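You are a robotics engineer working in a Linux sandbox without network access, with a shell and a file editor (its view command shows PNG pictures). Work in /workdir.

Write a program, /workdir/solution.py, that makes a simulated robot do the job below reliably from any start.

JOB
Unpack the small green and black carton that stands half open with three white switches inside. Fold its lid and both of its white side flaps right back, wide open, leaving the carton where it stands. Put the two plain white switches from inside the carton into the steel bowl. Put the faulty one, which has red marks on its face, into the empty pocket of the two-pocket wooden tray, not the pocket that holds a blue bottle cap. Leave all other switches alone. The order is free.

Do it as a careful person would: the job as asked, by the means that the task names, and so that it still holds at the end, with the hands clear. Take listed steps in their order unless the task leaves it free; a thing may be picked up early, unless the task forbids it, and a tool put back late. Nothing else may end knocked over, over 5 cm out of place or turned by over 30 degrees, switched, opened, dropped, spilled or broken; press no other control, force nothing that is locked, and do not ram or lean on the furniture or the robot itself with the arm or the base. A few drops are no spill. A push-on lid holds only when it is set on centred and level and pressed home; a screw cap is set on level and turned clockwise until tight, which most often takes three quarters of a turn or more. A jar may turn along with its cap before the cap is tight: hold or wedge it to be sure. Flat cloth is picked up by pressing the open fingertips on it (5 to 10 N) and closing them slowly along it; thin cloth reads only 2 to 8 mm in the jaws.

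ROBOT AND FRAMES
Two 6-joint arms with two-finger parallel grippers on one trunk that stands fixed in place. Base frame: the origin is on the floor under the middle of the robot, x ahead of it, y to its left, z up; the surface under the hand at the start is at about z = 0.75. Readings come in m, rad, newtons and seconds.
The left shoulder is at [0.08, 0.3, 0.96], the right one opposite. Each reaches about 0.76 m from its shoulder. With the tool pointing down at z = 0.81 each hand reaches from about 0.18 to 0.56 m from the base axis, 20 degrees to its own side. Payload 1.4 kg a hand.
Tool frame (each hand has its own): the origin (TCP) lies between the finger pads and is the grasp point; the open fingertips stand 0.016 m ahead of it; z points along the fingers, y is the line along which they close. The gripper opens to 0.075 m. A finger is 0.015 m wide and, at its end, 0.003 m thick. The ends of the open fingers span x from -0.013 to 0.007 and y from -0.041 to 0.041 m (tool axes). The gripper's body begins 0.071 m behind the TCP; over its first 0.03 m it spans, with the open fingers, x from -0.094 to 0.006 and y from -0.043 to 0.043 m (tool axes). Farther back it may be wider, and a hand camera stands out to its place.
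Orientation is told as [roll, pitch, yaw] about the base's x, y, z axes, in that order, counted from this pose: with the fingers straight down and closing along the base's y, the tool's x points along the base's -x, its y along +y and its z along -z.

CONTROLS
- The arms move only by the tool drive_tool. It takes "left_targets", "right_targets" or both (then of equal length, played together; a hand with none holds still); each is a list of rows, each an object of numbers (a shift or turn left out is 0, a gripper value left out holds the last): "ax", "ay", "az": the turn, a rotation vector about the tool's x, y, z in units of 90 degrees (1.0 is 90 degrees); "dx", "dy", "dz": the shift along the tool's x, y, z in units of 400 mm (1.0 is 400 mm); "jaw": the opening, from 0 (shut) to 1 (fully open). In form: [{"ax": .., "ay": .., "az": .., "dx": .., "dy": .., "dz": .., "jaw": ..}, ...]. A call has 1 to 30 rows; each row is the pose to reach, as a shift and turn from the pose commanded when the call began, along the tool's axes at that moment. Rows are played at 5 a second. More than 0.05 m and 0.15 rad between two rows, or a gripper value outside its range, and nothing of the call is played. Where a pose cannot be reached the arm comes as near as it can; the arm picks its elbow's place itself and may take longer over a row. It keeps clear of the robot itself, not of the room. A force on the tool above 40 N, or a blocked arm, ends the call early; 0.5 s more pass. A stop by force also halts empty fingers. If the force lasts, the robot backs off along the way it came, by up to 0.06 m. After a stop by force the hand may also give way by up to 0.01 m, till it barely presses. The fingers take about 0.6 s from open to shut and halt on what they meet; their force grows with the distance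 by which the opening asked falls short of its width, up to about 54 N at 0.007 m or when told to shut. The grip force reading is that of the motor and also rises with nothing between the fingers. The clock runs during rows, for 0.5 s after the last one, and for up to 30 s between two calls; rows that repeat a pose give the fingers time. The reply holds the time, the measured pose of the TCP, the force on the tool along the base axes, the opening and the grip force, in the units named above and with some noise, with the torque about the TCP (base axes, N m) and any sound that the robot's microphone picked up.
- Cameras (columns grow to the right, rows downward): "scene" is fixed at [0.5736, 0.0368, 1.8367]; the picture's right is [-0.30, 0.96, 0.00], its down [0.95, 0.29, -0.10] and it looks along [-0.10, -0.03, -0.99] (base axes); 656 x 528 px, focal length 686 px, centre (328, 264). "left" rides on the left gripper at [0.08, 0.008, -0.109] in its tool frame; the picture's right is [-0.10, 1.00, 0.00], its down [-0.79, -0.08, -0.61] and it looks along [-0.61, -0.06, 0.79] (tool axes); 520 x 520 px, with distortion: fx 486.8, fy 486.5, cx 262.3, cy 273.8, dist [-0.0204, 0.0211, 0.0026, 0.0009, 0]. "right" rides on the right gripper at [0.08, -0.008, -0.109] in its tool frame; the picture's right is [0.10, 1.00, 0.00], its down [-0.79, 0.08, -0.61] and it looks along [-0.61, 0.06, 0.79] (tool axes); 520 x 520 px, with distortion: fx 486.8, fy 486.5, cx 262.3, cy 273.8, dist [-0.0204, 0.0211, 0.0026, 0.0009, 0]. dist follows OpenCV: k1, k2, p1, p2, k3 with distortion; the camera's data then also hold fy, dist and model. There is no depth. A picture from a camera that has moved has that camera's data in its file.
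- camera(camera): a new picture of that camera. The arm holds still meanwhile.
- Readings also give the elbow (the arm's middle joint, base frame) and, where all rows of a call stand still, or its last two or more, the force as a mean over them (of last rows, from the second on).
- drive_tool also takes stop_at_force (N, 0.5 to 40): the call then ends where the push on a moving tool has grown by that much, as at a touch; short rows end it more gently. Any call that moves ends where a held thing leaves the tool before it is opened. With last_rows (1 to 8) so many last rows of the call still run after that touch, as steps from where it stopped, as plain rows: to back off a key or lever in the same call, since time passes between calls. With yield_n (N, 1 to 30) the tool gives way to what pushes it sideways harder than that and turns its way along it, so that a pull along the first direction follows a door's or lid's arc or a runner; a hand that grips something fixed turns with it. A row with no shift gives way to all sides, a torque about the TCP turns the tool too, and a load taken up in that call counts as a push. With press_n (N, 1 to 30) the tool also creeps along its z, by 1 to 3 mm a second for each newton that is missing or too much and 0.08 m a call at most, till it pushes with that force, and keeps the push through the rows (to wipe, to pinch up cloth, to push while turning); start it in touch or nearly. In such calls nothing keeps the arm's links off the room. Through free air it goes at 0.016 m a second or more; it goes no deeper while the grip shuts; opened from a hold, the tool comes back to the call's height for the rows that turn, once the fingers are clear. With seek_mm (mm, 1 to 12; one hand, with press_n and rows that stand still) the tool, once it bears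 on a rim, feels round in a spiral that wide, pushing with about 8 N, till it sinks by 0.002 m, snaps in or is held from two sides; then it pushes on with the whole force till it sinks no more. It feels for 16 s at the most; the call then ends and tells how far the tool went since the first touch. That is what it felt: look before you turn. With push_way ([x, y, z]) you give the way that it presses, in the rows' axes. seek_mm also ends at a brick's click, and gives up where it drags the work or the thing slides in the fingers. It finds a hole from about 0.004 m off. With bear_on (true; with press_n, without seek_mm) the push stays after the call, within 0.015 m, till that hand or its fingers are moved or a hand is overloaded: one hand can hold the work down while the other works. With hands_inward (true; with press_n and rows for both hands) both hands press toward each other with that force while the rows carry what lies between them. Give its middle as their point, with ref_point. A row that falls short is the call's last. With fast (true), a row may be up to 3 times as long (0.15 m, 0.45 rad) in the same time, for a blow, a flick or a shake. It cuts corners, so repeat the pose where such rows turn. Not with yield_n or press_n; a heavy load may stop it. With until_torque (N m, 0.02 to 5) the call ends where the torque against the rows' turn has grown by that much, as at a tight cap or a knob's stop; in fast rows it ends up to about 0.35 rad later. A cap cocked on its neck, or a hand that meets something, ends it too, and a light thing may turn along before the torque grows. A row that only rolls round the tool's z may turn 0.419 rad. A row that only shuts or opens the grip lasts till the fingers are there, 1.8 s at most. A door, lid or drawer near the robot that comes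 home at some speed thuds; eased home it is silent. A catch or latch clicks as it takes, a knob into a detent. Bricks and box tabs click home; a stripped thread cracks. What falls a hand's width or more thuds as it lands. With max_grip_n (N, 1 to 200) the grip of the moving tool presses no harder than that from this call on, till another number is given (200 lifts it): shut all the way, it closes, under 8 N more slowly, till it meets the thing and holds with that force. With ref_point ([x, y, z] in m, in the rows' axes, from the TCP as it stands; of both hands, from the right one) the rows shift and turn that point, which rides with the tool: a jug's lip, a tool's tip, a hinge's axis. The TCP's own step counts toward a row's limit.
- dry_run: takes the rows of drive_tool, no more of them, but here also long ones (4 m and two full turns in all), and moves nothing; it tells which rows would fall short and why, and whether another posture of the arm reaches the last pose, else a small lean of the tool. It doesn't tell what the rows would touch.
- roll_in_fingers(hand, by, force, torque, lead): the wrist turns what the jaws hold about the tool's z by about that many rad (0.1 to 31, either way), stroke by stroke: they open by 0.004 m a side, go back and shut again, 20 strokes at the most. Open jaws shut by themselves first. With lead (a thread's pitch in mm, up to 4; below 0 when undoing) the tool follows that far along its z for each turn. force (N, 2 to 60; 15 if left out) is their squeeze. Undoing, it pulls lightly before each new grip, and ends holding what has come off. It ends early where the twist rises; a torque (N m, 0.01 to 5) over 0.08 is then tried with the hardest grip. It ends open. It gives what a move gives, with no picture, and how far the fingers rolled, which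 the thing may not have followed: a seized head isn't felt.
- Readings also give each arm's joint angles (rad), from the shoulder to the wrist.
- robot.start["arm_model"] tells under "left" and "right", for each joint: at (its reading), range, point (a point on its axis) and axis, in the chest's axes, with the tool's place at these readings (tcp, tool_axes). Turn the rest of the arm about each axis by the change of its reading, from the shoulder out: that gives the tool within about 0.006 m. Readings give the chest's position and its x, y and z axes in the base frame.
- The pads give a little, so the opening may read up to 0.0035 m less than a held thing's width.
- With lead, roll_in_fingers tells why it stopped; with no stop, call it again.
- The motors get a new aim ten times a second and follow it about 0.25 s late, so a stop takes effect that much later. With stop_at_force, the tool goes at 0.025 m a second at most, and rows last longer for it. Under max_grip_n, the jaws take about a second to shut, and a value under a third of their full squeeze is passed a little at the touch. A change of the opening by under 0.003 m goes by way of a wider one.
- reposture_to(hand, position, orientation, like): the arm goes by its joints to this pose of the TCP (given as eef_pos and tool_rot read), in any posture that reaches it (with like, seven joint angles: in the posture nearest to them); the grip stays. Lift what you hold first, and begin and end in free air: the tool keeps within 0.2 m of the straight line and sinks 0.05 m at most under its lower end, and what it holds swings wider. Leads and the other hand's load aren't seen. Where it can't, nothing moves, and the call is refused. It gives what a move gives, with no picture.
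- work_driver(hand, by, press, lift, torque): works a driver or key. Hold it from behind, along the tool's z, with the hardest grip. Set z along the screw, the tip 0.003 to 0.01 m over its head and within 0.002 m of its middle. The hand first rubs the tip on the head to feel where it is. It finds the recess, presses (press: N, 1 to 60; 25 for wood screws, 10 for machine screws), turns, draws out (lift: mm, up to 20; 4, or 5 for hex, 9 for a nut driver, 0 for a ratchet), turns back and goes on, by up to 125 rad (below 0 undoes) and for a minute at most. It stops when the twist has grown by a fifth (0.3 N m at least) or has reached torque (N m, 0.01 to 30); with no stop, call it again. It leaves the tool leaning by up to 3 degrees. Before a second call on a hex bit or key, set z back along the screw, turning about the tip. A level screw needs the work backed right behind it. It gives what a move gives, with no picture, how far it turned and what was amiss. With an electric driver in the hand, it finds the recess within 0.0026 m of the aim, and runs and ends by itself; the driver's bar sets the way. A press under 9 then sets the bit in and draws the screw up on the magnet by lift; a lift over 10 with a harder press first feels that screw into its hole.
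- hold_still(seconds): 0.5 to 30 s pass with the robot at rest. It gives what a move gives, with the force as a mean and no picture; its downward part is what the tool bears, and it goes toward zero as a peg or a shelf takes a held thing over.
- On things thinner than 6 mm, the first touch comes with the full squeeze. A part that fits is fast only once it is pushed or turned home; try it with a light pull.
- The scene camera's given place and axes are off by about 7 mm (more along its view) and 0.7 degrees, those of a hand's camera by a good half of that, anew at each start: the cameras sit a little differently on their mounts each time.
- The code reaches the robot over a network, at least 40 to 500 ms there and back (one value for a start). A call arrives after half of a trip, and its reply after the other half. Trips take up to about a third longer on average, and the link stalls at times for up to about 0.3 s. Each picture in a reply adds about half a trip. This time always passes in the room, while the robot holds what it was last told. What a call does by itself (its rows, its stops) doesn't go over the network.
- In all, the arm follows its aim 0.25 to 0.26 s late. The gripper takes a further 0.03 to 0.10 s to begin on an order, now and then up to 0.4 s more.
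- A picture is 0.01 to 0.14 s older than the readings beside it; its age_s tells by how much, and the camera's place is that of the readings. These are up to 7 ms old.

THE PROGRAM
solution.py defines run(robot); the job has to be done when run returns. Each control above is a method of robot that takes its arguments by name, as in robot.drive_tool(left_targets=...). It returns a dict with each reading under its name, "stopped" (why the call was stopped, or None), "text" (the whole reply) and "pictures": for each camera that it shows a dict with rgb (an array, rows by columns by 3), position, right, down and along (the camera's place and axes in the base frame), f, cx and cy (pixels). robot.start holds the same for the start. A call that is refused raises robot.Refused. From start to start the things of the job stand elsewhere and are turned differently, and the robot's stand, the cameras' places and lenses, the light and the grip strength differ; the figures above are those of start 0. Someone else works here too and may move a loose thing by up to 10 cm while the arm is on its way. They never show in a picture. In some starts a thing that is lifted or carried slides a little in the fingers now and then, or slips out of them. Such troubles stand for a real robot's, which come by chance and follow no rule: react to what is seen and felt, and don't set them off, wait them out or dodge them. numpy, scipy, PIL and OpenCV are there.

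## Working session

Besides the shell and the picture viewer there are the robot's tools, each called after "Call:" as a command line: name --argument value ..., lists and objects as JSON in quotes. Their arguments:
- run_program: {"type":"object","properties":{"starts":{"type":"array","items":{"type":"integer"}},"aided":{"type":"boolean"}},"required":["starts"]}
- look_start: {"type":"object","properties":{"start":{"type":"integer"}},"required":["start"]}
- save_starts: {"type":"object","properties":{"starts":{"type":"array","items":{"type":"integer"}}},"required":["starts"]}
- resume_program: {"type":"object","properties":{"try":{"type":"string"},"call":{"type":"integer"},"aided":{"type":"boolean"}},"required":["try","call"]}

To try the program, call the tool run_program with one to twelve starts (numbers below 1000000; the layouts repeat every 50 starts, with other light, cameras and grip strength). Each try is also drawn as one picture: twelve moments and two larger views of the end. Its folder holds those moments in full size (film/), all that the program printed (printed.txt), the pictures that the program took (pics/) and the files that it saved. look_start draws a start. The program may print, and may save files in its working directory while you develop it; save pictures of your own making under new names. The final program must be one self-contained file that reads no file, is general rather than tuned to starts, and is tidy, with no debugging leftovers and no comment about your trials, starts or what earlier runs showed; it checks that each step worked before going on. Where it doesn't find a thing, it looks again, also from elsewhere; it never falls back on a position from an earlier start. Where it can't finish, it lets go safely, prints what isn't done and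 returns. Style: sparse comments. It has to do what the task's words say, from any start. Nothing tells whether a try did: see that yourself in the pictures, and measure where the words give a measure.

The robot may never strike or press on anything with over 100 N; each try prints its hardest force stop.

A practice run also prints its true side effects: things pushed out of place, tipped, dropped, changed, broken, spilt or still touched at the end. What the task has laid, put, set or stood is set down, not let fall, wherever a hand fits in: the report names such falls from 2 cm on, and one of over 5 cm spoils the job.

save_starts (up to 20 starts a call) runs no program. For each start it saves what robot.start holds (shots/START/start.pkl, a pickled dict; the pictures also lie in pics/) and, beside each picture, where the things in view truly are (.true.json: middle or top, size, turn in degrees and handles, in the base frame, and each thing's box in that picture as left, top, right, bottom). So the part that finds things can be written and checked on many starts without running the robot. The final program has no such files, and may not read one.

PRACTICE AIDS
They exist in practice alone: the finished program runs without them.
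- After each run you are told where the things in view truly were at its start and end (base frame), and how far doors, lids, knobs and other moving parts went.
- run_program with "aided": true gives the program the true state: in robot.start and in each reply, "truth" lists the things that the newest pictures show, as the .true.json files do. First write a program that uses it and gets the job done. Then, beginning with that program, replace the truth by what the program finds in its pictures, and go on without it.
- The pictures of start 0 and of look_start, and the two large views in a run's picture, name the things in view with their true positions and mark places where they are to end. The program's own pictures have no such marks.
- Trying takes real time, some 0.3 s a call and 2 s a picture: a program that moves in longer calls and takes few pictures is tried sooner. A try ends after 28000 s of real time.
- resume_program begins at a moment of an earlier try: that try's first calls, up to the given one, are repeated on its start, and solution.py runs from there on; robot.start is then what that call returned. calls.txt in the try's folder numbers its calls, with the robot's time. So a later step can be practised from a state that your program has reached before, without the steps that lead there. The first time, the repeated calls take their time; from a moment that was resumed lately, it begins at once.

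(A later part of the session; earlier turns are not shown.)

```bash
cd /workdir; cat src/c_view.py src/d_arm.py
```

```text
# ---------------------------------------------------------------- fitting shapes to pictures

def sample(img, uv):
    uv = np.asarray(uv, np.float32)
    flat = uv.reshape(-1, uv.shape[-2], 2)
    return cv2.remap(img, flat[..., 0], flat[..., 1], cv2.INTER_LINEAR).reshape(uv.shape[:-1] + img.shape[2:])


def edge_strength(gx, gy, nx, ny, signed):
    across = gx * nx + gy * ny
    e = np.maximum(np.where(signed, across, np.abs(across)) - 1.5 * np.abs(gy * nx - gx * ny) - 0.004, 0)
    return (e / (e + 0.04)).astype(np.float32)


def blocked(P, eye, faces):
    """The share of the way from each point to the eye at which the last face is passed; zero if the sight is free."""
    out = np.zeros(len(P))
    d = eye - P
    for q in faces:
        n = np.cross(q[2] - q[0], q[3] - q[1])
        n /= np.linalg.norm(n)
        gap = (q[0] - P) @ n
        t = gap / (d @ n + 1e-12)
        inward = np.cross(n, np.roll(q, -1, 0) - q)
        inside = ((P + d * t[:, None]) @ inward.T > (q * inward).sum(1)).all(1)
        out = np.maximum(out, t * ((t < 1) & (np.abs(gap) > 0.0022) & inside))
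    return out


class View:
    def __init__(self, pic):
        self.rgb = np.ascontiguousarray(pic["rgb"])
        self.pose = np.array(pic["position"], float), square(np.array([pic["right"], pic["down"], pic["along"]]).T)
        self.f = np.array([pic["f"], pic.get("fy", pic["f"])])
        self.c = np.array([pic["cx"], pic["cy"]]) - 0.5
        self.dist = np.array(pic.get("dist", np.zeros(5)), float)
        self.grey = self.rgb.astype(np.float32) @ np.float32([0.3, 0.5, 0.2])
        self.tone = cv2.GaussianBlur(np.log(self.grey + 0.4 * np.median(self.grey) + 8), (0, 0), 0.8)
        self.gx = cv2.Sobel(self.tone, cv2.CV_32F, 1, 0, scale=0.125)
        self.gy = cv2.Sobel(self.tone, cv2.CV_32F, 0, 1, scale=0.125)
        self.free = np.zeros(self.grey.shape, np.float32)
        self.free[3:-3, 3:-3] = 1
        self.maps = {}

    def project(self, P, pose=None):
        p, R = pose or self.pose
        Q = (np.asarray(P) - p) @ R
        z = np.maximum(Q[..., 2], 1e-3)
        x, y = np.clip(Q[..., 0] / z, -4, 4), np.clip(Q[..., 1] / z, -4, 4)
        k1, k2, p1, p2 = self.dist[:4]
        r = np.minimum(x * x + y * y, 1.0)
        g = 1 + k1 * r + k2 * r * r
        u = x * g + 2 * p1 * x * y + p2 * (r + 2 * x * x)
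        v = y * g + p1 * (r + 2 * y * y) + 2 * p2 * x * y
        return np.stack([u, v], -1) * self.f + self.c

    def at_height(self, uv, z):
        p, R = self.pose
        ray = R @ np.r_[(np.asarray(uv) - self.c) / self.f, 1]
        return p + ray * (z - p[2]) / ray[2]

    def pixels_per_metre(self, P):
        return self.f[0] / max((P - self.pose[0]) @ self.pose[1][:, 2], 0.05)

    def beside(self, P, grow):
        """One for the pixels that are more than grow away from the hull of the points, else zero."""
        hull = cv2.convexHull(np.clip(self.project(P), -2000, 2000).astype(np.int32))
        return cv2.polylines(cv2.fillConvexPoly(np.ones_like(self.free), hull, 0), [hull], True, 0, 2 * grow)

    def mask(self, P, grow):
        self.free *= self.beside(P, grow)

    def colours(self, P):
        return sample(self.rgb.astype(np.float32), self.project(P))

    def blobs(self, test, z, least):
        """Middles of the patches whose colour passes the test, largest first; least is an area in square metres."""
        r, g, b = np.moveaxis(cv2.GaussianBlur(self.rgb.astype(np.float32), (0, 0), 1.0), -1, 0)
        n, _, stats, mids = cv2.connectedComponentsWithStats((test(r, g, b) & (self.free > 0)).astype(np.uint8))
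        found = [(stats[i, 4], self.at_height(mids[i], z)) for i in range(1, n)]
        return [P for area, P in sorted(found, key=lambda f: -f[0])
                if area > least * self.pixels_per_metre(P) ** 2 and in_workspace(P)]

    def edge_map(self, k, signed, blur):
        key = (k % (24 if signed else 12), signed, blur)
        if key not in self.maps:
            a = k * np.pi / 12
            e = edge_strength(self.gx, self.gy, np.cos(a), np.sin(a), signed) * self.free
            e = cv2.dilate(e, np.ones((2 * blur - 1,) * 2, np.uint8))
            self.maps[key] = cv2.GaussianBlur(e, (0, 0), 0.8 * blur) - 0.2 * self.free
        return self.maps[key]


def in_workspace(P):
    return 0.2 < P[0] < 0.95 and abs(P[1]) < 0.6


class Marks:
    """Points along those edges of a model that a camera sees."""

    def __init__(self, view, model, pose=None, spacing=6, margin=0, cover=()):
        edges, faces = model
        pose = pose or view.pose
        ends = np.clip(view.project(edges[:, :2], pose), -200, 850)
        count = np.clip(np.linalg.norm(ends[:, 0] - ends[:, 1], axis=1) / spacing, 1, 60).astype(int)
        which = np.repeat(np.arange(len(edges)), count)
        t = np.concatenate([(np.arange(n) + 0.5) / n for n in count])[:, None]
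        e = edges[which]
        P = e[:, 0] + (e[:, 1] - e[:, 0]) * t
        uv = view.project(P, pose)
        d = view.project(P + 0.01 * (e[:, 1] - e[:, 0]), pose) - uv
        n = np.c_[-d[:, 1], d[:, 0]] / (np.linalg.norm(d, axis=1)[:, None] + 1e-9)
        n[((view.project(P + 0.01 * e[:, 2], pose) - uv) * n).sum(1) < 0] *= -1
        keep = (blocked(P, pose[0], [*faces, *cover]) == 0) & ((P - pose[0]) @ pose[1][:, 2] > 0.03)
        if margin:
            keep &= ((uv > -margin) & (uv < np.array(view.free.shape[::-1]) + margin)).all(1)
        else:
            keep &= sample(view.free, uv) > 0.99
        self.which, self.t, self.uv, self.n = which[keep], t[keep], uv[keep], n[keep]
        self.signed, self.share = e[keep, 2].any(1), keep.mean()
        self.hit = np.zeros(keep.sum())

    def points(self, edges):
        e = edges[self.which]
        return e[:, 0] + (e[:, 1] - e[:, 0]) * self.t

    def best_shift(self, view, reach, blur):
        """The shift within reach pixels that lays the marks best on the picture's edges, and its merit."""
        size = 2 * reach + 1
        total = np.zeros((size, size), np.float32)
        h, w = view.free.shape
        bins = np.round(np.arctan2(self.n[:, 1], self.n[:, 0]) * 12 / np.pi).astype(int)
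        for (u, v), k, signed in zip((np.round(self.uv).astype(int) - reach).tolist(), bins.tolist(), self.signed.tolist()):
            u0, v0, u1, v1 = max(u, 0), max(v, 0), min(u + size, w), min(v + size, h)
            if u1 > u0 and v1 > v0:
                total[v0 - v:v1 - v, u0 - u:u1 - u] += view.edge_map(k, signed, blur)[v0:v1, u0:u1]
        v, u = np.unravel_index(total.argmax(), total.shape)
        return total[v, u] / (len(bins) + 4), np.array([u - reach, v - reach])


class Fit:
    """Fits the parameters x of build(x) -> (model, camera pose) to a picture's edges, from wide to narrow search."""

    def __init__(self, view, build, x, sigma, widths, prior=None, spacing=6, cover=()):
        self.x, sigma = np.array(x, float), np.array(sigma, float)
        prior = self.x.copy() if prior is None else prior
        loose = np.flatnonzero(sigma > 0)
        self.score, self.spread = 0.0, sigma.copy()
        for width in widths:
            self.marks = marks = Marks(view, *build(self.x), spacing, cover=cover)
            if len(marks.uv) < 6:
                return
            steps = np.arange(-width, width + 0.01, 0.5)
            uv = marks.uv[:, None] + steps[:, None] * marks.n[:, None]
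            e = edge_strength(sample(view.gx, uv), sample(view.gy, uv), marks.n[:, :1], marks.n[:, 1:], marks.signed[:, None])
            e *= sample(view.free, uv) * (e >= np.roll(e, 1, 1)) * (e >= np.roll(e, -1, 1))
            e[:, [0, -1]] = 0
            best = (e * np.exp(-0.7 * (steps / width) ** 2)).argmax(1)
            weight, gap = e[np.arange(len(e)), best], steps[best]
            J = np.zeros((len(gap), len(loose)))
            for k, i in enumerate(loose):
                model, pose = build(self.x + 1e-4 * np.eye(len(sigma))[i])
                J[:, k] = ((view.project(marks.points(model[0]), pose) - marks.uv) * marks.n).sum(1) * 1e4
            step = np.zeros(len(loose))
            for _ in range(5):
                w = 0.3 * weight / (1 + ((gap - J @ step) / (0.3 * width)) ** 2) / max(1, width / 3) ** 2
                self.information = (J.T * w) @ J
                H = self.information + np.diag(sigma[loose] ** -2)
                step = np.linalg.solve(H, (J.T * w) @ gap + (prior - self.x)[loose] / sigma[loose] ** 2)
            self.x[loose] += step
        marks.hit = (np.abs(gap - J @ step) < min(1.6, 0.5 * width)) * np.minimum(weight / 0.3, 1)
        self.score = marks.hit.mean()
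        self.spread[loose] = np.sqrt(np.diag(np.linalg.inv(H)))


def search(view, model, seeds, reach, sigma, keep=3, cover=(), blur=2):
    """Fits of a model (x, y, ...) from its most promising seeds, each free to shift by reach metres; best first."""
    def shifted(s, metres, blur):
        shape = model(s)
        mid = shape[0][:, 0].mean(0)
        marks = Marks(view, shape, spacing=7, margin=30, cover=cover)
        merit, duv = marks.best_shift(view, int(min(metres * view.pixels_per_metre(mid), 120)) + 1, blur)
        s = np.array(s, float)
        s[:2] += (view.at_height(view.project(mid) + duv, mid[2]) - mid)[:2]
        return merit, s

    rough = sorted((shifted(s, reach, blur) for s in seeds), key=lambda r: -r[0])[:keep]
    fits = [Fit(view, lambda x: (model(x), view.pose), shifted(s, 0.01, blur)[1], sigma, [5, 4, 3, 2.5, 2], spacing=4, cover=cover)
            for _, s in rough]
    return sorted(fits, key=lambda f: -f.score)


def around(P, reach, step):
    offsets = np.arange(-round(reach / step), round(reach / step) + 1) * step
    return [(P[0] + dx, P[1] + dy) for dx in offsets for dy in offsets]


def is_green(r, g, b):
    return (g > 1.12 * r) & (g > 1.35 * b) & (g > 50)


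def is_blue(r, g, b):
    return (b > 1.35 * r) & (b > 1.2 * g) & (b > 45)


def scan_leaf(view, s, leaf):
    """The angle at which the leaf's outline fits the picture best; in doubt, the one that it had."""
    def build(x):
        t = np.r_[s[:leaf], x, s[leaf + 1:]]
        edges = [e for f in leaf_faces(leaf, t[leaf]) for e in outline(f)[1:]]
        return (placed(*frame(t), edges)[0], carton_model(t)[1]), view.pose

    def merit(fit):
        return fit.marks.hit.sum() / (len(fit.marks.hit) + 20) + 0.1 * (abs(fit.x[0] - s[leaf]) < rad(5))

    angles = np.arange(LEAF_OPEN[leaf], rad(15), -rad(6))
    return max((Fit(view, build, [a], [0.04], [6, 3, 2.5], spacing=5) for a in angles), key=merit).x[0]


def find_carton(view, known):
    last = known.get("carton")
    if last is None:
        seeds = [(*xy, a, *HALF_OPEN) for P in view.blobs(is_green, TABLE + 0.16, 8e-4)[:2]
                 for xy in around(P, 0.07, 0.07) for a in rad(np.arange(0, 360, 8))]
    else:
        seeds = [(*xy, last[2] + a, *last[3:]) for xy in around(last, 0.08, 0.08) for a in rad(np.arange(-35, 36, 7))]
    return search(view, carton_model, seeds, 0.05, SIGMA["carton"], blur=3)


def find_tray(view, known):
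    """The tray is the two-pocket frame around a blue cap."""
    seeds = [(P[0] + POCKET * np.cos(a), P[1] + POCKET * np.sin(a), a)
             for P in view.blobs(is_blue, TABLE + 0.02, 2e-4)[:4] for a in rad(np.arange(0, 360, 6))]
    return search(view, tray_model, seeds, 0.03, SIGMA["tray"])


def find_round(view, model):
    seeds = [(*xy, 0) for xy in around((0.58, 0.0), 0.55, 0.11) if in_workspace(xy)]
    return [fit for fit in search(view, model, seeds, 0.06, SIGMA["bowl"], keep=8) if fit.marks.share > 0.5]


def find_bowl(view, known):
    """The steel bowl is the round thing whose wall is evenly grey."""
    def grey(fit):
        wall = view.colours(world(fit.x, ring(0.053, 0.035))) + 1
        even = np.abs(np.log(wall.sum(1) / np.median(wall.sum(1)))) < 0.4
        return (even & (wall.min(1) > 0.7 * wall.max(1))).mean()

    fits = [fit for fit in find_round(view, bowl_model) if grey(fit) > 0.55]
    return sorted(fits, key=lambda fit: -fit.score * fit.marks.share * grey(fit))


def find_cups(view, bowl):
    return [fit for fit in find_round(view, cup_model) if fit.score > 0.7 and apart(fit.x, bowl) > 0.06]


def find_ground(view, things):
    """The ground's height under points: whatever is brighter than the table, and not known, is some low thing on it."""
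    cell, corner = 0.005, np.array([0.1, -0.7])
    uv = view.project(np.c_[corner + cell * grid(range(180), range(280)).T, np.full(180 * 280, TABLE)].reshape(180, 280, 3))
    unknown = view.free.copy()
    for name, s in things.items():
        P = MODEL[name](s)[0][:, 0]
        unknown *= view.beside(np.r_[P, P * [1, 1, 0] + TABLE * UP], 4)
    wood = np.median(sample(view.tone, view.project(world(things["carton"], ring(0.19, 0.0, 60)))))
    bright = (sample(unknown * (view.tone > wood + 0.45), uv) > 0.5).astype(np.uint8)
    bright = cv2.dilate(cv2.erode(bright, np.ones((5, 5), np.uint8)), np.ones((9, 9), np.uint8))

    def ground(P):
        i = np.clip(((P[..., :2] - corner) / cell + 0.5).astype(int), 0, np.array(bright.shape) - 1)
        return TABLE + 0.022 * bright[i[..., 0], i[..., 1]]
    return ground


def distinct(fits, least):
    kept = []
    for fit in fits:
        if all(apart(fit.x, other.x) > least for other in kept):
            kept.append(fit)
    return kept


def find_switches(view, places, yaws, reach, tumbled, cover):
    """Switches on the ground near the places, best first; only tumbled ones may lie other than flat and face up."""
    near = view.pixels_per_metre(places[0]) > 1000
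    sigma = SIGMA["tumbled" if tumbled and near else "switch"]
    fits = []
    for height, bank in POSES if tumbled else POSES[:1]:
        seeds = [(x, y, yaw, z + height, 0, bank) for x, y, z in places for yaw in yaws]
        fits += search(view, switch_model, seeds, reach, sigma, keep=16, cover=cover, blur=2 if near else 1)
    return distinct(sorted((fit for fit in fits if fit.marks.share > 0.3), key=lambda fit: -fit.score * fit.marks.share), 0.022)


def change_map(view, before):
    change = view.tone - before.tone
    return cv2.GaussianBlur(np.abs(change - np.median(change)), (0, 0), 2) * view.free * before.free


def redness(view, s, cover):
    """How much redder than the plate's middle the places of the crosses look; None if they can't be seen."""
    def red(points):
        p, R = switch_frame(s)
        P = p + np.c_[points, np.full(len(points), PLATE[3])] @ R.T
        seen = (blocked(P, view.pose[0], cover) == 0) & (sample(view.free, view.project(P)) > 0.99)
        c = view.colours(P)[seen] + 1
        return np.log(c[:, 0] / c[:, 1]) if seen.mean() > 0.8 else None
    patch = grid(np.linspace(-0.003, 0.003, 5), np.linspace(-0.003, 0.003, 5)).T
    plain = red(grid(np.linspace(-0.005, 0.005, 5), np.linspace(-0.005, 0.005, 5)).T)
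    corners = [red(patch + corner) for corner in grid([-0.0226, 0.0226], [-0.0075, 0.0075]).T]
    corners = [c.mean() for c in corners if c is not None]
    return np.mean(corners) - np.median(plain) if face_up(s) and corners and plain is not None else None


MODEL = {"carton": carton_model, "tray": tray_model, "bowl": bowl_model}
FINDER = {"carton": find_carton, "tray": find_tray, "bowl": find_bowl}
SIGMA = {"carton": [0.02, 0.02, 0.1, 0, 0, 0], "tray": [0.02, 0.02, 0.1], "bowl": [0.02, 0.02, 0],
         "switch": [0.01, 0.01, 0.2, 0, 0, 0], "tumbled": [0.01, 0.01, 0.2, 0.004, 0.15, 0.15]}


# ---------------------------------------------------------------- arms

FRICTION = rad([0.1, 0.55, 0.35, 0.3, 0.25, 0.2])
# Joint offsets, the shift between the scene camera's world and the robot's, and the shift of the hand camera.
ERROR_SIGMA = np.r_[rad([1.3, 1.3, 1.3, 1.5, 1.5, 3.0]), 0.015, 0.015, 0.002, 0.0015, 0.0015, 0.0015]


class Chain:
    """Closed-form kinematics over the angles yaw, upper arm, elbow, wrist, side and roll."""

    def __init__(self, model, chest):
        pt, axes = np.array(model["point"]) + chest, np.array(model["axis"])
        R, tcp = square(np.array(model["tool_axes"]).T), np.array(model["tcp"]) + chest
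        wrist = pt[6] + axes[6] * ((pt[5] - pt[6]) @ axes[6])
        self.base = pt[0, :2]
        self.shoulder = np.array([np.linalg.norm(pt[1, :2] - self.base), pt[1, 2]])
        self.links = np.linalg.norm([pt[3] - pt[1], pt[4] - pt[3], wrist - pt[4]], axis=1)
        self.wrist = R.T @ (wrist - tcp)
        q = self.angles(tcp, R)
        side = np.array([-np.sin(q[0]), np.cos(q[0]), 0])
        used = [0, 1, 3, 4, 5, 6]
        sign = np.sign((axes[used] * [UP, -side, side, side, np.cross(R[:, 2], side), R[:, 2]]).sum(1))
        room = np.array(model["range"])[used] - np.array(model["at"])[used, None]
        self.limits = np.sort(q[:, None] + sign[:, None] * room, axis=1)
        self.limits[2, 0] = rad(8)

    def angles(self, p, R):
        l1, l2, l3 = self.links
        w = p + R @ self.wrist
        d, a = w[..., :2] - self.base, R[..., 2]
        yaw = np.arctan2(d[..., 1], d[..., 0])
        c, s = np.cos(yaw), np.sin(yaw)
        side = np.arcsin(np.clip(a[..., 1] * c - a[..., 0] * s, -1, 1))
        pitch = np.arctan2(-a[..., 2], a[..., 0] * c + a[..., 1] * s)
        r = np.linalg.norm(d, axis=-1) - self.shoulder[0] - l3 * np.cos(pitch)
        z = w[..., 2] - self.shoulder[1] + l3 * np.sin(pitch)
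        elbow = np.arccos(np.clip((r * r + z * z - l1 * l1 - l2 * l2) / (2 * l1 * l2), -1, 1))
        upper = np.arctan2(z, r) + np.arctan2(l2 * np.sin(elbow), l1 + l2 * np.cos(elbow))
        x0 = -np.stack([np.sin(pitch) * c, np.sin(pitch) * s, np.cos(pitch)], -1)
        roll = np.arctan2((np.cross(x0, R[..., 0]) * a).sum(-1), (x0 * R[..., 0]).sum(-1))
        return np.stack([yaw, upper, elbow, pitch + upper - elbow, side, roll], -1)

    def joints(self, q):
        """Shoulder, elbow and the two points of the wrist."""
        slopes = np.cumsum(q[..., 1:4] * [1, -1, -1], -1)
        steps = np.stack([np.cos(slopes), np.sin(slopes)], -1) * self.links[:, None]
        r, z = np.moveaxis(self.shoulder + np.cumsum(np.insert(steps, 0, 0, axis=-2), -2), -1, 0)
        return np.stack([self.base[0] + r * np.cos(q[..., :1]), self.base[1] + r * np.sin(q[..., :1]), z], -1)

    def pose(self, q):
        yaw, upper, elbow, wrist, side, roll = np.moveaxis(q, -1, 0)
        R = about(2, yaw) @ about(1, wrist - upper + elbow - np.pi / 2) @ about(0, side) @ DOWN_POSE @ about(2, roll)
        return self.joints(q)[..., 3, :] - R @ self.wrist, R


class Arm:
    """Angles q are as the motors read them; poses are true ones, as far as the arm's errors are known."""

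    def __init__(self, robot, name):
        self.robot, self.name, self.side = robot, name, 1 if name == "left" else -1
        self.chain = Chain(robot.start["arm_model"][name], np.array(robot.start["chest position"]))
        self.error, self.doubt = np.zeros(12), np.diag(ERROR_SIGMA ** 2)
        self.read(robot.start)
        self.lead, self.opening = np.zeros(6), JAW
        self.resume()

    def read(self, reply):
        roll, pitch, yaw = reply[self.name + "_tool_rot"]
        R = about(2, yaw) @ about(1, pitch) @ about(0, roll) @ DOWN_POSE
        self.reading = np.array(reply[self.name + "_eef_pos"]), R
        self.q, self.width = self.chain.angles(*self.reading), reply[self.name + "_grip_width"]

    def pose(self, q=None, error=None):
        error = self.error if error is None else error
        p, R = self.chain.pose((self.q if q is None else q) + error[:6])
        return p + error[6:9], R

    def camera(self, mount, error):
        p, R = self.pose(error=error)
        return p + R @ (mount[0] + error[9:]), R @ mount[1]

    def angles(self, p, R):
        return self.chain.angles(p - self.error[6:9], R) - self.error[:6]

    def room(self, q):
        """How far the angles are from the joints' limits and from the stretched arm."""
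        return np.minimum(q - self.chain.limits[:, 0], self.chain.limits[:, 1] - q).min(-1)

    def raised(self, q, height, slant=0.0):
        """The hand higher up, drawn back by slant, and tilted so much more that it stays within reach."""
        p, R = self.pose(q)
        height = np.asarray(height, float)[..., None]
        across = np.stack([np.sin(q[..., 0]), -np.cos(q[..., 0]), 0 * q[..., 0]], -1)
        return self.angles(p + height * (UP - slant * R[..., 2] * [1, 1, 0]), rot(1.3 * height * across) @ R)

    def send(self, qs):
        p, R = self.chain.pose(qs)
        for i in range(0, len(qs), 30):
            p0, R0 = self.sent
            steps = np.c_[(p[i:i + 30] - p0) @ R0 / 0.4, rvec(R0.T @ R[i:i + 30]) / (np.pi / 2)].tolist()
            rows = [dict(zip(("dx", "dy", "dz", "ax", "ay", "az"), step), jaw=float(self.opening / JAW)) for step in steps]
            try:
                reply = self.robot.drive_tool(**{self.name + "_targets": rows})
            except self.robot.Refused as refusal:
                self.goal = self.chain.angles(*self.sent) - self.lead
                raise Retry(f"the {self.name} arm refused a move: {refusal}") from None
            self.read(reply)
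            self.sent = p[i + len(rows) - 1], R[i + len(rows) - 1]
            if reply["stopped"] or "out of reach" in reply["text"]:
                self.lead = np.zeros(6)
                self.resume()
                self.in_step = False
                raise Retry(f"the {self.name} arm was stopped: {reply['stopped'] or 'out of reach'}")

    def resume(self):
        """Takes the readings for the command, which isn't known after a stop; this is exact only in free air."""
        self.goal, self.sent, self.in_step = self.q, self.chain.pose(self.q + self.lead), True

    def between(self, vias, pace):
        """Angles from via to via, in steps of at most pace metres."""
        path = [vias[0]]
        for a, b in zip(vias, vias[1:]):
            p, R = self.chain.pose(span(a, b, 9))
            turn = np.linalg.norm(rvec(np.swapaxes(R[:-1], 1, 2) @ R[1:]), axis=1).max()
            longest = max(np.linalg.norm(np.diff(p, axis=0), axis=1).max() / pace, turn / min(6 * pace, 0.11))
            path += list(span(a, b, int(8 * longest) + 2)[1:])

    def follow(self, vias, pace=0.03):
        """Each joint is led by its friction in the way that it turns."""
        path = self.between([self.goal, *vias], pace)
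        path = np.r_[path[:-1], path[-1] + np.outer([0.4, 0.1, 0, 0], path[-2] - path[-1])]
        aims = []
        for q, step in zip(path[1:], np.diff(path, axis=0)):
            self.lead = np.clip(self.lead + 4 * step, -FRICTION, FRICTION)
            aims.append(q + self.lead)
        self.goal = path[-1]
        self.send(np.array(aims))

    def miss(self):
        return self.pose(self.goal)[0] - self.pose()[0]

    def settle(self, most):
        """Works off what friction left of the way, by those joints first that needn't turn back."""
        miss = self.miss()
        if not 0.002 < np.linalg.norm(miss) < most:
            return
        J = (self.pose(self.q + 1e-4 * np.eye(6))[0] - self.pose()[0]).T * 1e4
        weight = np.ones(6)
        for _ in range(2):
            step = weight * (J.T @ np.linalg.solve((J * weight) @ J.T + 0.002 * np.eye(3), miss))
            weight = np.where(step * self.lead < 0, 0.15, 1.0)
        back = (step * self.lead < 0) & (np.abs(step) * np.linalg.norm(J, axis=0) > 0.001)
        self.lead = np.where(back, np.sign(step) * FRICTION, self.lead + step)
        self.send(np.array([self.goal + self.lead] * 2))

    def jaws(self, opening):
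        self.opening = opening
        self.send(np.array([self.goal + self.lead] * 3))
```

```bash
cd /workdir; cat src/e_plan.py
```

```text
# ---------------------------------------------------------------- planning

FAR = 0.03
TIP = np.array([0.001, 0.0, 0.016])
CAMERA = np.array([0.08, 0.0, -0.109])
GRASP_OPENING = 0.0085
RELEASE_OPENING = 0.004
HEIGHTS = np.linspace(0, 0.08, 17)


class Room:
    """Obstacles: flat plates with half their thickness, round things by their profile, and the ground's height."""

    def __init__(self, plates, rounds=(), ground=lambda P: TABLE):
        self.plates, self.rounds, self.ground = list(plates), list(rounds), ground
        planes = []
        for q, half in self.plates:
            n = np.cross(q[2] - q[0], q[3] - q[1])
            normals = np.r_[np.cross(np.roll(q, -1, 0) - q, n), [n]]
            normals /= np.linalg.norm(normals, axis=1)[:, None]
            planes.append(np.c_[normals, (normals * q[[0, 1, 2, 3, 0]]).sum(1)])
        self.planes = np.float32(planes)
        self.corners = np.reshape([P for q, _ in self.plates for P in q if P[2] > TABLE + 0.012], (-1, 3))

    def distance(self, P, reach):
        out = np.full(len(P), reach, np.float32)
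        x, y, z = np.float32(P.T).copy()

        def near(lo, hi):
            lo, hi = np.float32(lo - reach), np.float32(hi + reach)
            return np.flatnonzero((z < hi[2]) & (x > lo[0]) & (x < hi[0]) & (y > lo[1]) & (y < hi[1]))

        for (q, half), planes in zip(self.plates, self.planes):
            k = near(q.min(0) - half, q.max(0) + half)
            d = planes[:, :3] @ [x[k], y[k], z[k]] - planes[:, 3:]
            beside, off = d[:4].max(0), np.abs(d[4]) - half
            gap = np.hypot(np.maximum(beside, 0), np.maximum(off, 0)) + np.minimum(np.maximum(beside, off), 0)
            out[k] = np.minimum(out[k], gap)
        for s, profile in self.rounds:
            wide, top = np.max(profile, axis=0)
            k = near(np.r_[s[:2] - wide, 0], np.r_[s[:2] + wide, TABLE + top])
            r, h = np.hypot(x[k] - np.float32(s[0]), y[k] - np.float32(s[1])), z[k] - TABLE
            for (r0, h0), (r1, h1) in zip(profile, profile[1:]):
                t = np.clip(((r - r0) * (r1 - r0) + (h - h0) * (h1 - h0)) / ((r1 - r0) ** 2 + (h1 - h0) ** 2), 0, 1)
                out[k] = np.minimum(out[k], np.hypot(r - r0 - t * (r1 - r0), h - h0 - t * (h1 - h0)))
        return out

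    def clearance(self, p, R, balls):
        """Bare points, such as the fingertips, may come close to the ground."""
        P = p[..., None, :] + balls[:, :3] @ np.swapaxes(R, -1, -2)
        gap = self.distance(P.reshape(-1, 3), FAR + balls[:, 3].max()).reshape(P.shape[:-1])
        if balls[:, 3].any():
            gap = np.minimum(gap, P[..., 2] - self.ground(P))
        return np.minimum((gap - balls[:, 3]).min(-1), FAR)

    def hand_clearance(self, p, R, width):
        poking = finger_distance((self.corners - p[..., None, :]) @ R, width).min(-1, initial=FAR)
        return np.minimum.reduce([poking, self.clearance(p, R, finger_balls(width)), self.clearance(p, R, body_balls(width))])


def switch_plates(s):
    p, R = switch_frame(s)
    return [(p + rect(x, y, (low + high) / 2) @ R.T, (high - low) / 2) for x, y, low, high in (PLATE, BODY, ROCKER)]


def strain(arm, q):
    """A nearly stretched arm is imprecise, and the joints have their limits."""
    return (np.maximum(rad(34) - q[..., 2], 0) / rad(5)) ** 2 + (np.maximum(0.12 - arm.room(q), 0) / 0.01) ** 2


def crowding(gaps, wanted):
    return ((np.maximum(wanted - gaps, 0) / 0.0017) ** 2 + np.maximum(0.002 - gaps, 0) / 0.0002).sum(0)


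def heading_to(arm, P):
    return np.arctan2(P[1] - arm.chain.base[1], P[0] - arm.chain.base[0])


def easy_tilt(arm, P):
    """The least tilt at which the arm reaches the place with ease."""
    tilts = rad(np.arange(0, 90, 2))
    q = arm.angles(np.array([P[0], P[1], TABLE + 0.02]), facing(heading_to(arm, P), tilts))
    return tilts[np.argmin(strain(arm, q) + tilts * 20)]


class Plan:
    """The best way within the bounds, found by evolution, or the best one near an earlier plan.

    ways(*x) gives the angles and the cost of candidates, gaps(angles, *x) their clearances, which takes longer.
    """

    def __init__(self, arm, bounds, ways, gaps, wanted, least, earlier=None):
        rng, (low, high) = np.random.default_rng(0), np.transpose(bounds)
        X = earlier.x[None] if earlier else rng.uniform(low, high, (12000, len(low)))
        best = []
        for spread in (0.02, 0.01, 0.005, 0) if earlier else (0.12, 0.08, 0.05, 0.03, 0.02, 0.01, 0):
            q, cost = ways(*X.T)
            order = np.argsort(cost)[:1800]
            for k in np.split(order, range(150, len(order), 150)):
                if len(best) == 15 and cost[k[0]] > best[-1][0]:
                    break
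                gap = np.atleast_2d(gaps(q[k], *X[k].T))
                best = sorted([*best, *zip(cost[k] + crowding(gap, wanted), gap.min(0), X[k], q[k])], key=lambda b: b[0])[:15]
            X = np.array([b[2] for b in best])[rng.integers(len(best), size=450)]
            X = np.clip(X + rng.normal(size=X.shape) * spread * (high - low), low, high)
        self.arm, (self.cost, self.gap, self.x, self.q) = arm, best[0]
        self.safe = self.gap > least and arm.room(self.q).min() > 0.06


def plan_view(arm, room, hold, P, distance, lowest):
    """A pose from which the hand camera looks down steeply at P, past the fingers and what they hold."""
    def ways(heading, tilt, off, far):
        R = facing(heading_to(arm, P) + heading, tilt)
        p = P - turned(R, CAMERA + (distance * far)[:, None] * np.c_[-np.sin(off), 0 * off, np.cos(off)])
        q = arm.angles(p, R)
        cost = ((tilt + off - rad(34)) / rad(7)) ** 2 + ((heading + heading_to(arm, P) / 2) / rad(12)) ** 2
        cost += ((off - rad(20 if hold else 26)) / rad(4)) ** 2 + ((far - 1) / 0.2) ** 2
        return q, cost + strain(arm, q) + (np.maximum(lowest - p[:, 2], 0) / 0.003) ** 2

    bounds = [rad([-30, 30]), rad([8, 60]), rad([18, 35]), (1, 1.4)]
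    return Plan(arm, bounds, ways, lambda q, *x: room.hand_clearance(*arm.pose(q), JAW), FAR, 0.015)


def upright(y):
    x = np.cross(y, UP) / np.linalg.norm(y[:2])
    return np.c_[x, y, np.cross(x, y)]


def plan_grasp(arm, room, s, axis, ideal_tilt, earlier=None):
    """The fingers close on the switch's ends (axis 0) or sides (axis 1), so never on its rocker."""
    centre, lying = switch_frame(s)
    axes = upright(lying[:, axis])
    width = min(2 * (PLATE[axis] + GRASP_OPENING), JAW)
    plate = (rect(*PLATE[:2], 0.007) @ lying.T @ axes)[:, 0]

    def ways(tilt, lean, twist, along, aside, flip):
        R = axes @ about(2, np.pi * np.round(flip) + twist) @ about(0, lean) @ facing(0.0, tilt)
        depth = -0.003 + np.abs(np.sin(lean)) * width / 2 + 0.006 * np.sin(tilt)
        q = arm.angles(centre + np.c_[plate.mean() + along, aside, depth] @ axes.T - R @ TIP, R)
        middle = along * (1 - 2 * np.round(flip)) - 0.008 * np.tan(tilt)
        cost = (lean / rad(5)) ** 2 + (twist / rad(5)) ** 2 + (middle / 0.007) ** 2 + ((tilt - ideal_tilt) / rad(8)) ** 2
        return q, cost + strain(arm, q) + (aside / 0.005) ** 2 + 10 * (axis == 0)

    def gaps(q, tilt, lean, twist, along, aside, flip):
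        gap = room.hand_clearance(*arm.pose(arm.raised(q[:, None], HEIGHTS[::4])), width).min(1)
        return gap, GRASP_OPENING - np.abs(aside) - 0.012 * np.abs(np.sin(twist))

    reach = 0.3 * np.ptp(plate) + 0.001
    bounds = [rad([0, 66]), rad([-15, 15]), rad([-14, 14]), (-reach, reach), (-0.007, 0.007), (0, 1)]
    plan = Plan(arm, bounds, ways, gaps, 0.008, 0.001, earlier)
    plan.axis, plan.width, plan.way = axis, width, arm.raised(plan.q, HEIGHTS)
    # So far above the plan the higher finger still catches the plate.
    plan.slack = np.clip(0.009 - abs(np.sin(plan.x[1])) * (width / 2 + PLATE[axis]), 0.003, 0.006)
    return plan


class Hold:
    """A gripped switch: p and R place it in the tool's frame, rest is how it lay in the axes R."""

    def __init__(self, s, grasp, p, R, width, faulty):
        centre, lying = switch_frame(s)
        axes = upright(lying[:, grasp.axis] * np.sign(lying[:, grasp.axis] @ R[:, 1]))
        up = axes[:, 2] @ R * [1, 0, 1]
        up /= np.linalg.norm(up)
        self.p, self.R = R.T @ (centre - p) * [1, 0, 1], np.c_[np.cross([0, 1, 0], up), [0, 1, 0], up]
        self.rest, self.grasp, self.width, self.faulty = axes.T @ lying, grasp, width, faulty
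        self.hitches = 0
        self.points = switch_points() @ self.rest.T
        self.balls = np.c_[self.points @ self.R.T + self.p, np.zeros(len(self.points))]

    def fits(self, width):
        return width > 0.6 * self.width


def plan_place(arm, room, hold, middle, reach, ground, spare=0.0, earlier=None):
    """Sets the held switch down on the ground within reach of middle; spare aside of it leaves room for a second one."""
    rest = ground(middle) - hold.points[:, 2].min()
    plates, rounds = Room(room.plates), Room([], room.rounds)

    def lies(yaw, along, aside, pitch, bank, lift):
        lying = about(2, heading_to(arm, middle) + yaw) @ about(1, pitch) @ about(0, bank)
        offset = turned(about(2, heading_to(arm, middle) + yaw), np.c_[along, aside, 0 * along]) + np.r_[middle[:2], 0]
        P = offset[:, None] + hold.points @ np.swapaxes(lying, 1, 2)
        return offset + np.outer((ground(P) - P[..., 2]).max(1) + lift, UP), lying

    def ways(yaw, along, aside, pitch, bank, lift, slant):
        centre, lying = lies(yaw, along, aside, pitch, bank, lift)
        R = lying @ hold.R.T
        q = arm.angles(centre - R @ hold.p, R)
        fall = centre[:, 2] - rest
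        cost = (fall / 0.007) ** 2 + (np.maximum(fall - 0.014, 0) / 0.003) ** 2 + (pitch / rad(12)) ** 2 + (bank / rad(14)) ** 2
        cost += (along / reach) ** 2 + ((np.abs(aside) - spare) / (0.002 if spare else reach)) ** 2 + slant ** 2
        return q, cost + strain(arm, q) + (yaw / rad(60)) ** 2

    def gaps(q, *x):
        p, R = arm.pose(arm.raised(q[:, None], HEIGHTS, x[6][:, None, None]))
        gap = [room.hand_clearance(p[:, ::2], R[:, ::2], hold.width + 2 * RELEASE_OPENING),
               plates.clearance(p, R, hold.balls) + 0.001,
               rounds.clearance(p, R, hold.balls) + np.maximum(0.008 - 0.3 * HEIGHTS, 0)]
        if spare:
            p, R = p[:, ::4] - 2 * x[2][:, None, None] * R[:, :1, :, 1] * [1, 1, 0], R[:, ::4]
            twin = np.minimum(plates.hand_clearance(p, R, hold.width), plates.clearance(p, R, hold.balls))
            gap.append(np.maximum(twin, 0.1 * twin) + 0.003)
        return [g.min(1) for g in gap]

    bounds = [rad([-80, 80]), (-reach, reach), (-reach, reach), rad([-40, 25]), rad([-50, 50]), (0, 0.04), (0, 1.2)]
    plan = Plan(arm, bounds, ways, gaps, 0.008, 0.0, earlier)
    (centre,), _ = lies(*plan.x[:6, None])
    plan.fall, plan.way = centre[2] - rest, arm.raised(plan.q, HEIGHTS, plan.x[6])
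    yaw, pitch, bank = Rotation.from_matrix(about(2, heading_to(arm, middle) + plan.x[0]) @ hold.rest).as_euler("ZYX")
    plan.lie = np.array([*centre[:2], yaw, rest, pitch, bank])
    return plan


def plan_push(arm, room, carton, leaf, beyond, earlier=None):
    """Shut fingers enter beside the leaf and carry it round its hinge; room holds all but the leaf."""
    angles = np.r_[carton[leaf], np.linspace(carton[leaf], LEAF_OPEN[leaf], 9)]
    inward = np.r_[0.035, np.full(7, 0.001), 0.001 - beyond / 2, 0.001 - beyond]
    way = world(carton, leaf_point(leaf, angles, 0, 0)) - world(carton, leaf_point(leaf, angles, 0, 0, 1.0))
    corners = grid([-0.006, 0.006], [-0.003, 0.003], [0])
    leaves = [Room((world(carton, f), 0.001) for f in leaf_faces(leaf, a)) for a in angles]
    shank = np.array([b for b in finger_balls(0) if b[2] < -0.015])

    def ways(heading, tilt, roll, along, r):
        R = facing(heading_to(arm, carton) + heading, tilt, roll)[:, None]
        P = world(carton, leaf_point(leaf, angles, r[:, None], along[:, None], inward))
        ahead = (turned(np.swapaxes(R, -1, -2), way) @ corners).max(-1)
        q = arm.angles(P - ahead[..., None] * way - R @ TIP, R)
        cost = (roll / rad(60)) ** 2 + (heading / rad(30)) ** 2 + ((r - 0.07) / 0.015) ** 2 + ((along - 0.01) / 0.04) ** 2
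        return q, cost + strain(arm, q).max(1)

    def gaps(q, *x):
        p, R = arm.pose(np.concatenate([arm.raised(q[:, :1], [0.03, 0.06]), q[:, ::3]], 1))
        gap = leaves[0].hand_clearance(p[:, :3], R[:, :3], 0).min(1)
        for i in (1, 2, 3):
            gap = np.minimum(gap, leaves[3 * i].clearance(p[:, i + 2], R[:, i + 2], body_balls(0)) + 0.005)
        return room.hand_clearance(p, R, 0).min(1) - 0.004, np.minimum(gap, leaves[-1].clearance(p[:, -1], R[:, -1], shank))

    reach = [(-0.06, 0.06), (0.045, 0.07)] if leaf == LID else [(-0.01, 0.03), (0.045, 0.05)]
    return Plan(arm, [rad([-45, 45]), rad([15, 70]), rad([-90, 90]), *reach], ways, gaps, 0.012, 0.0, earlier)
```

```bash
cd /workdir; sed -n 1,290p src/f_job.py
```

```text
# ---------------------------------------------------------------- the job

DRIFT = np.r_[rad([0.1, 0.15, 0.15, 0.2, 0.2, 0.25]), 0.0007, 0.0007, 0.0005, 0.0001, 0.0001, 0.0001]
PLAY = {"carton": [0.0015, 0.0015, 0.012, 0.03, 0.03, 0.03], "tray": [0.002, 0.002, 0.015], "bowl": [0.002, 0.002, 0]}
WANTED = {"bowl": 2, "tray": 1}


def best_of(plans, what):
    plans = [plan for plan in plans if plan.safe]
    if not plans:
        raise Retry(f"no safe way to {what}")
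    return min(plans, key=lambda plan: plan.cost)


class Job:
    def __init__(self, robot):
        self.robot, self.rng = robot, np.random.default_rng(0)
        self.left, self.right = self.arms = Arm(robot, "left"), Arm(robot, "right")
        self.hand_for = {"bowl": self.left, "tray": self.right}
        self.things, self.scores, self.cups = {}, {}, []
        self.misses = dict.fromkeys(MODEL, 0)
        self.ground = lambda P: TABLE
        self.loose, self.done = [], {"bowl": [], "tray": []}
        self.attempts, self.mirages, self.verdicts = [], [], []
        self.opened, self.aligned = set(), set()
        self.holds, self.exits = {}, {}
        self.scene = self.first_scene = None
        self.tumbled, self.hitches = False, 0

    def switches(self):
        return self.loose + self.done["bowl"] + self.done["tray"]

    def missing(self):
        return sum(n - len(self.done[target]) for target, n in WANTED.items())

    def nearest(self, P):
        return min(self.things, key=lambda name: apart(self.things[name], P) - 0.1 * (name == "carton"))

    def middle_of(self, target):
        if target == "table":
            return world(self.things["carton"], (-0.115, 0.05, 0))
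        return world(self.things[target], (POCKET * (target == "tray"), 0, 0))

    def lies_in(self, s, target):
        return apart(s, self.middle_of(target)) < 0.045 and s[3] < TABLE + 0.05

    # ------------------------------------------------------------ moving

    def room(self, without=None):
        plates = [plate for s in self.switches() if s is not without for plate in switch_plates(s)]
        if "carton" in self.things:
            s = self.things["carton"]
            leaves = [f for leaf in LEAF_NAME if leaf is not without for f in leaf_faces(leaf, s[leaf])]
            plates += [(world(s, f), 0.001) for f in walls(0.0615, 0.099, 0.064) + leaves]
        if "tray" in self.things:
            plates += [(world(self.things["tray"], f), 0.004) for f in tray_walls(0.003)]
        rounds = [(cup.x, CUP_WALL) for cup in self.cups] + [(s, BOWL_WALL) for name, s in self.things.items() if name == "bowl"]
        return Room(plates, rounds, self.ground)

    def travel(self, arm, q):
        """Goes to q over the lowest level at which the way is clear."""
        room, hold = self.room(), self.holds.get(arm)
        ends = np.array([arm.goal, q])
        heights = arm.pose(ends)[0][:, 2]
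        for level in np.arange(heights.min(), 1.1, 0.015):
            vias = [*arm.raised(ends, np.maximum(level - heights, 0)), q]
            p, R = arm.pose(arm.between([arm.goal, *vias], 0.012))
            gap = np.minimum(room.hand_clearance(p, R, arm.width), p[:, 2] - TABLE - 0.05)
            if hold:
                gap = np.minimum(gap, room.clearance(p, R, hold.balls))
            if gap.min() > min(0.018, gap[0], gap[-1]) - 0.002:
                break
        arm.follow(vias, 0.022 if hold else 0.035)

    def park(self, arm, aside=0.0):
        q = arm.chain.angles(np.array([0.27 - aside, arm.side * (0.4 + aside), 1.0]), facing(arm.side * (0.35 + 4 * aside), 0.26))
        if np.abs(arm.goal - q).max() > 0.01:
            self.travel(arm, q)
        if not arm.in_step:
            arm.resume()

    # ------------------------------------------------------------ looking

    def scene_view(self):
        view = View(self.robot.camera(camera="scene")["pictures"]["scene"])
        cube = grid([-1, 1], [-1, 1], [-1, 1]).T
        for arm in self.arms:
            p, R = arm.pose()
            joints = arm.chain.joints(arm.q + arm.error[:6]) + arm.error[6:9]
            for a, b in zip(joints, joints[1:]):
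                view.mask(np.r_[a + 0.03 * cube, b + 0.03 * cube], 6)
            balls = body_balls(arm.width)
            view.mask(p + np.r_[finger_balls(arm.width), balls[balls[:, 0] < 0]][:, :3] @ R.T, 12)
            view.mask(p + balls[balls[:, 0] >= 0, :3] @ R.T, 12)
        return view

    def tool_view(self, arm, pic=None):
        """A picture of the hand camera, with the camera's pose in the tool's frame."""
        view = View(pic or self.robot.camera(camera=arm.name)["pictures"][arm.name])
        p, R = arm.reading
        view.pose = R.T @ (view.pose[0] - p), R.T @ view.pose[1]
        return view

    def find_mount(self, arm):
        """The outline of the fingers tells how the camera sits on the hand."""
        def fitted(view):
            model = finger_model(arm.width)
            shift = Marks(view, model).best_shift(view, 30, 3)[1]
            x = -view.pose[1] @ np.r_[shift / view.pixels_per_metre(np.zeros(3)), 0]
            return Fit(view, lambda x: (model, (view.pose[0] + x, view.pose[1])), x, [0.004] * 3, [12, 10, 8, 6, 4, 3, 3],
                       prior=np.zeros(3), spacing=4)

        fits = [fitted(self.tool_view(arm, self.robot.start["pictures"][arm.name]))]
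        arm.follow([arm.raised(arm.goal, 0.1)])
        if fits[0].score < 0.75:
            arm.follow([arm.angles(np.array([0.4, arm.side * 0.4, 1.08]), facing(arm.side * 0.26, 1.2))])
            fits.append(fitted(self.tool_view(arm)))
        best = max(fits, key=lambda fit: fit.score)
        if best.score > 0.5:
            arm.error[9:] = best.x

    def hand_view(self, arm):
        view = self.tool_view(arm)
        view.mount = view.pose
        view.pose = view.mount[0] + arm.error[9:], view.mount[1]
        fingers = finger_balls(arm.width)[:, :3]
        for part in (fingers[fingers[:, 1] >= 0], fingers[fingers[:, 1] <= 0], grid([-0.094, 0.008], [-0.07, 0.07], [-0.06, -0.075]).T):
            view.mask(part, 10)
        if arm in self.holds:
            view.mask(self.holds[arm].balls[:, :3], 25)
        view.pose = arm.camera(view.mount, arm.error)
        return view

    def align(self, arm, view, name, anew=False):
        """Fits the arm's errors and a thing's place together to a picture of the hand camera."""
        error, doubt = arm.error.copy(), arm.doubt + np.diag(DRIFT ** 2)
        if anew:
            error[:9], doubt = 0, np.diag(ERROR_SIGMA ** 2)
        root, s, sigma = np.linalg.cholesky(doubt), self.things[name], np.array(PLAY[name])
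        n, cover = 12 + len(s), self.cover(name)

        def build(z):
            return MODEL[name](s + sigma * z[12:]), arm.camera(view.mount, error + root @ z[:12])

        def centre(z):
            return view.project(world(s + sigma * z[12:], 0.05 * UP), arm.camera(view.mount, error + root @ z[:12]))

        def shifted(z, reach):
            merit, duv = Marks(view, *build(z), spacing=10, margin=30, cover=cover).best_shift(view, reach, 3)
            J = np.array([centre(z + 0.01 * d) - centre(z) for d in np.eye(n)]).T * 100
            return merit, z + np.linalg.pinv(J) @ duv

        if not anew and len(Marks(view, *build(np.zeros(n)), cover=cover).uv) < 35:
            return
        seeds = np.r_[np.zeros((1, n)), self.rng.normal(size=(40 if anew else 6, n))]
        rough = sorted((shifted(z, 120 if anew else 30) for z in seeds), key=lambda r: -r[0])[:3 if anew else 2]
        loose = np.r_[np.ones(12), sigma > 0]
        fit = max((Fit(view, build, shifted(z, 15)[1], loose, [12, 9, 6, 4, 3, 2.5], np.zeros(n), cover=cover)
                   for _, z in rough), key=lambda f: f.score)
        self.note("align", arm, view, name, fit, s + sigma * fit.x[12:])
        # A miss is followed by a new search of the scene, so a poorer match will do after it.
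        if fit.score < max(0.53 - 0.06 * self.misses[name], 0.35) or fit.marks.hit.sum() < 17 or np.linalg.norm(fit.x) > 7:
            self.aligned.discard(arm)
            self.misses[name] += 1
            raise Retry(f"the {arm.name} hand doesn't see the {name} where it was")
        posterior = np.linalg.inv(fit.information + np.eye(len(fit.information)))[:12, :12]
        arm.error, arm.doubt = error + root @ fit.x[:12], root @ posterior @ root.T
        self.shift(name, s + sigma * fit.x[12:])
        view.pose = arm.camera(view.mount, arm.error)
        self.aligned.add(arm)

    def shift(self, name, s):
        """Gives a thing its new place; the switches that were seen with it follow."""
        old = self.things.get(name, s)
        for switch in self.switches():
            if self.nearest(switch) == name:
                switch[:3] = *world(s, local(old, frame(switch)[0]))[:2], switch[2] + s[2] - old[2]
        self.things[name] = s

    def note(self, *what):
        pass

    def look_at(self, arm, P, distance):
        """Brings the hand camera over P, and makes sure of the arm's errors by the thing nearest to it."""
        self.park(self.left if arm is self.right else self.right)
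        name = self.nearest(P) if "carton" in self.things else None
        if name and arm not in self.aligned and (name != "carton" or distance < 0.3):
            self.look_at(arm, world(self.things["carton"], 0.06 * UP), 0.3)
        lowest = TABLE + (0.12 if arm in self.aligned else 0.24)
        self.travel(arm, best_of([plan_view(arm, self.room(), self.holds.get(arm), P, distance, lowest)], "take a look").q)
        view = self.hand_view(arm)
        if name:
            self.align(arm, view, name, arm not in self.aligned)
        return view

    def views(self):
        """Pictures from ever more places: of the scene with the arms out of the way, then from the hands."""
        for aside in (0.0, 0.08):
            for arm in self.arms:
                self.park(arm, aside)
            self.scene = self.scene_view()
            yield self.scene
        for arm in self.arms:
            for y in (0.0, 0.25):
                with contextlib.suppress(Retry):
                    yield self.look_at(arm, np.array([0.58, arm.side * y, TABLE]), 0.36)

    def track(self, view, name):
        """Whether the thing is seen, at its last place or another."""
        fits = []
        if name in self.things:
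            fits = search(view, MODEL[name], [self.things[name]], 0.008, SIGMA[name], cover=self.cover(name))
        if not fits or self.misses[name] or fits[0].score < 0.75 * self.scores[name]:
            fits = sorted(fits + FINDER[name](view, self.things)[:1], key=lambda fit: -fit.score)
        self.note("track", view, name, fits)
        if not fits or fits[0].score < (0.3 if name == "carton" else 0.42) or fits[0].marks.share < 0.25:
            return False
        self.shift(name, fits[0].x)
        self.scores[name] = fits[0].score
        return True

    def survey(self):
        unseen = list(MODEL)
        for view in self.views():
            unseen = [name for name in unseen if not self.track(view, name)]
            if not unseen:
                break
        else:
            raise Retry("can't see the " + " or the ".join(unseen))
        self.cups = distinct(find_cups(self.scene, self.things["bowl"]) + self.cups, 0.04)
        self.note("cups", [np.r_[c.x[:2], c.score] for c in self.cups])
        self.ground = find_ground(self.scene, self.things)

    def cover(self, but=None):
        return [f for name, s in self.things.items() if name != but for f in MODEL[name](s)[1]]

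    def spot_switches(self, view, places, reach, trust):
        """Lists the loose switches at the places, or on a leaf before them. A doubtful match counts by trust(pose)."""
        def merit(fit):
            match = fit.score * fit.marks.share
            if any(apart(fit.x, s) < 0.02 for s in self.done["bowl"] + self.done["tray"]):
                return 0
            if face_up(fit.x) and match > 0.8:
                return match
            return match * trust(fit.x) * all(apart(fit.x, s) > 0.015 for s in self.mirages)

        c, eye, places = self.things["carton"], view.pose[0], np.array(places)
        leaves = [world(c, leaf_faces(leaf, c[leaf])[0]) for leaf in LEAF_NAME]
        places += blocked(places, eye, leaves)[:, None] * (eye - places)
        fits = find_switches(view, places, c[2] + rad(np.arange(0, 180, 15)), reach, self.tumbled, self.cover())
        self.note("switches", view, sorted(fits, key=merit, reverse=True))
        self.loose = [fit.x for fit in sorted(fits, key=merit, reverse=True) if merit(fit) > 0.4][:self.missing()]

    def locate_switches(self):
        """Looks in the usual places, then wherever the scene has changed, then from elsewhere."""
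        def changed(s):
            p, R = switch_frame(s)
            return min(sample(change, view.project(p + span(-R[:, 0], R[:, 0], 7) * 0.02)).mean() / 0.15, 1)

        self.first_scene, self.tumbled = self.first_scene or self.scene, False
        floor = grid([-0.025, 0, 0.025], np.linspace(-0.075, 0.075, 7), [0.002]).T
        usual = [*world(self.things["carton"], floor), self.middle_of("table")]
        self.spot_switches(self.scene, usual, 0.014, lambda s: 0)
        if len(self.loose) == self.missing():
            return self.scene
        self.tumbled = True
        for view in self.views():
            if view is self.scene:
                change = change_map(view, self.first_scene)
                places = [view.at_height(uv, TABLE) for uv in 12 * np.argwhere(change[::12, ::12].T > 0.1)]
                self.spot_switches(view, usual + list(filter(in_workspace, places)), 0.014, lambda s: max(changed(s), 0.6 * face_up(s)))
            else:
                places = [(*xy, TABLE) for xy in around(view.at_height(view.c, TABLE), 0.18, 0.06)]
                self.spot_switches(view, places, 0.03, lambda s: 0.75)
            if self.loose:
                return view
        raise Retry("can't see a switch")

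    def recognise(self, arm, s, tumbled):
        """Takes a close look and corrects a switch's pose, unless it is hidden from there; None if it is gone."""
        centre = switch_frame(s)[0]
        view = self.look_at(arm, centre, 0.24)
        if Marks(view, switch_model(s), cover=self.cover()).share < 0.4:
            return view
        for freely in sorted({tumbled, True}):
            fits = find_switches(view, [centre - POSES[0][0] * UP], s[2] + rad([-15, 0, 15]), 0.015, freely, self.cover())
            fits = [fit for fit in fits if fit.score > 0.45 and apart(fit.x, s) < 0.025]
            if fits and fits[0].score > 0.65:
                break
        self.note("close", view, fits, s, fits and redness(view, fits[0].x, self.cover()))
```

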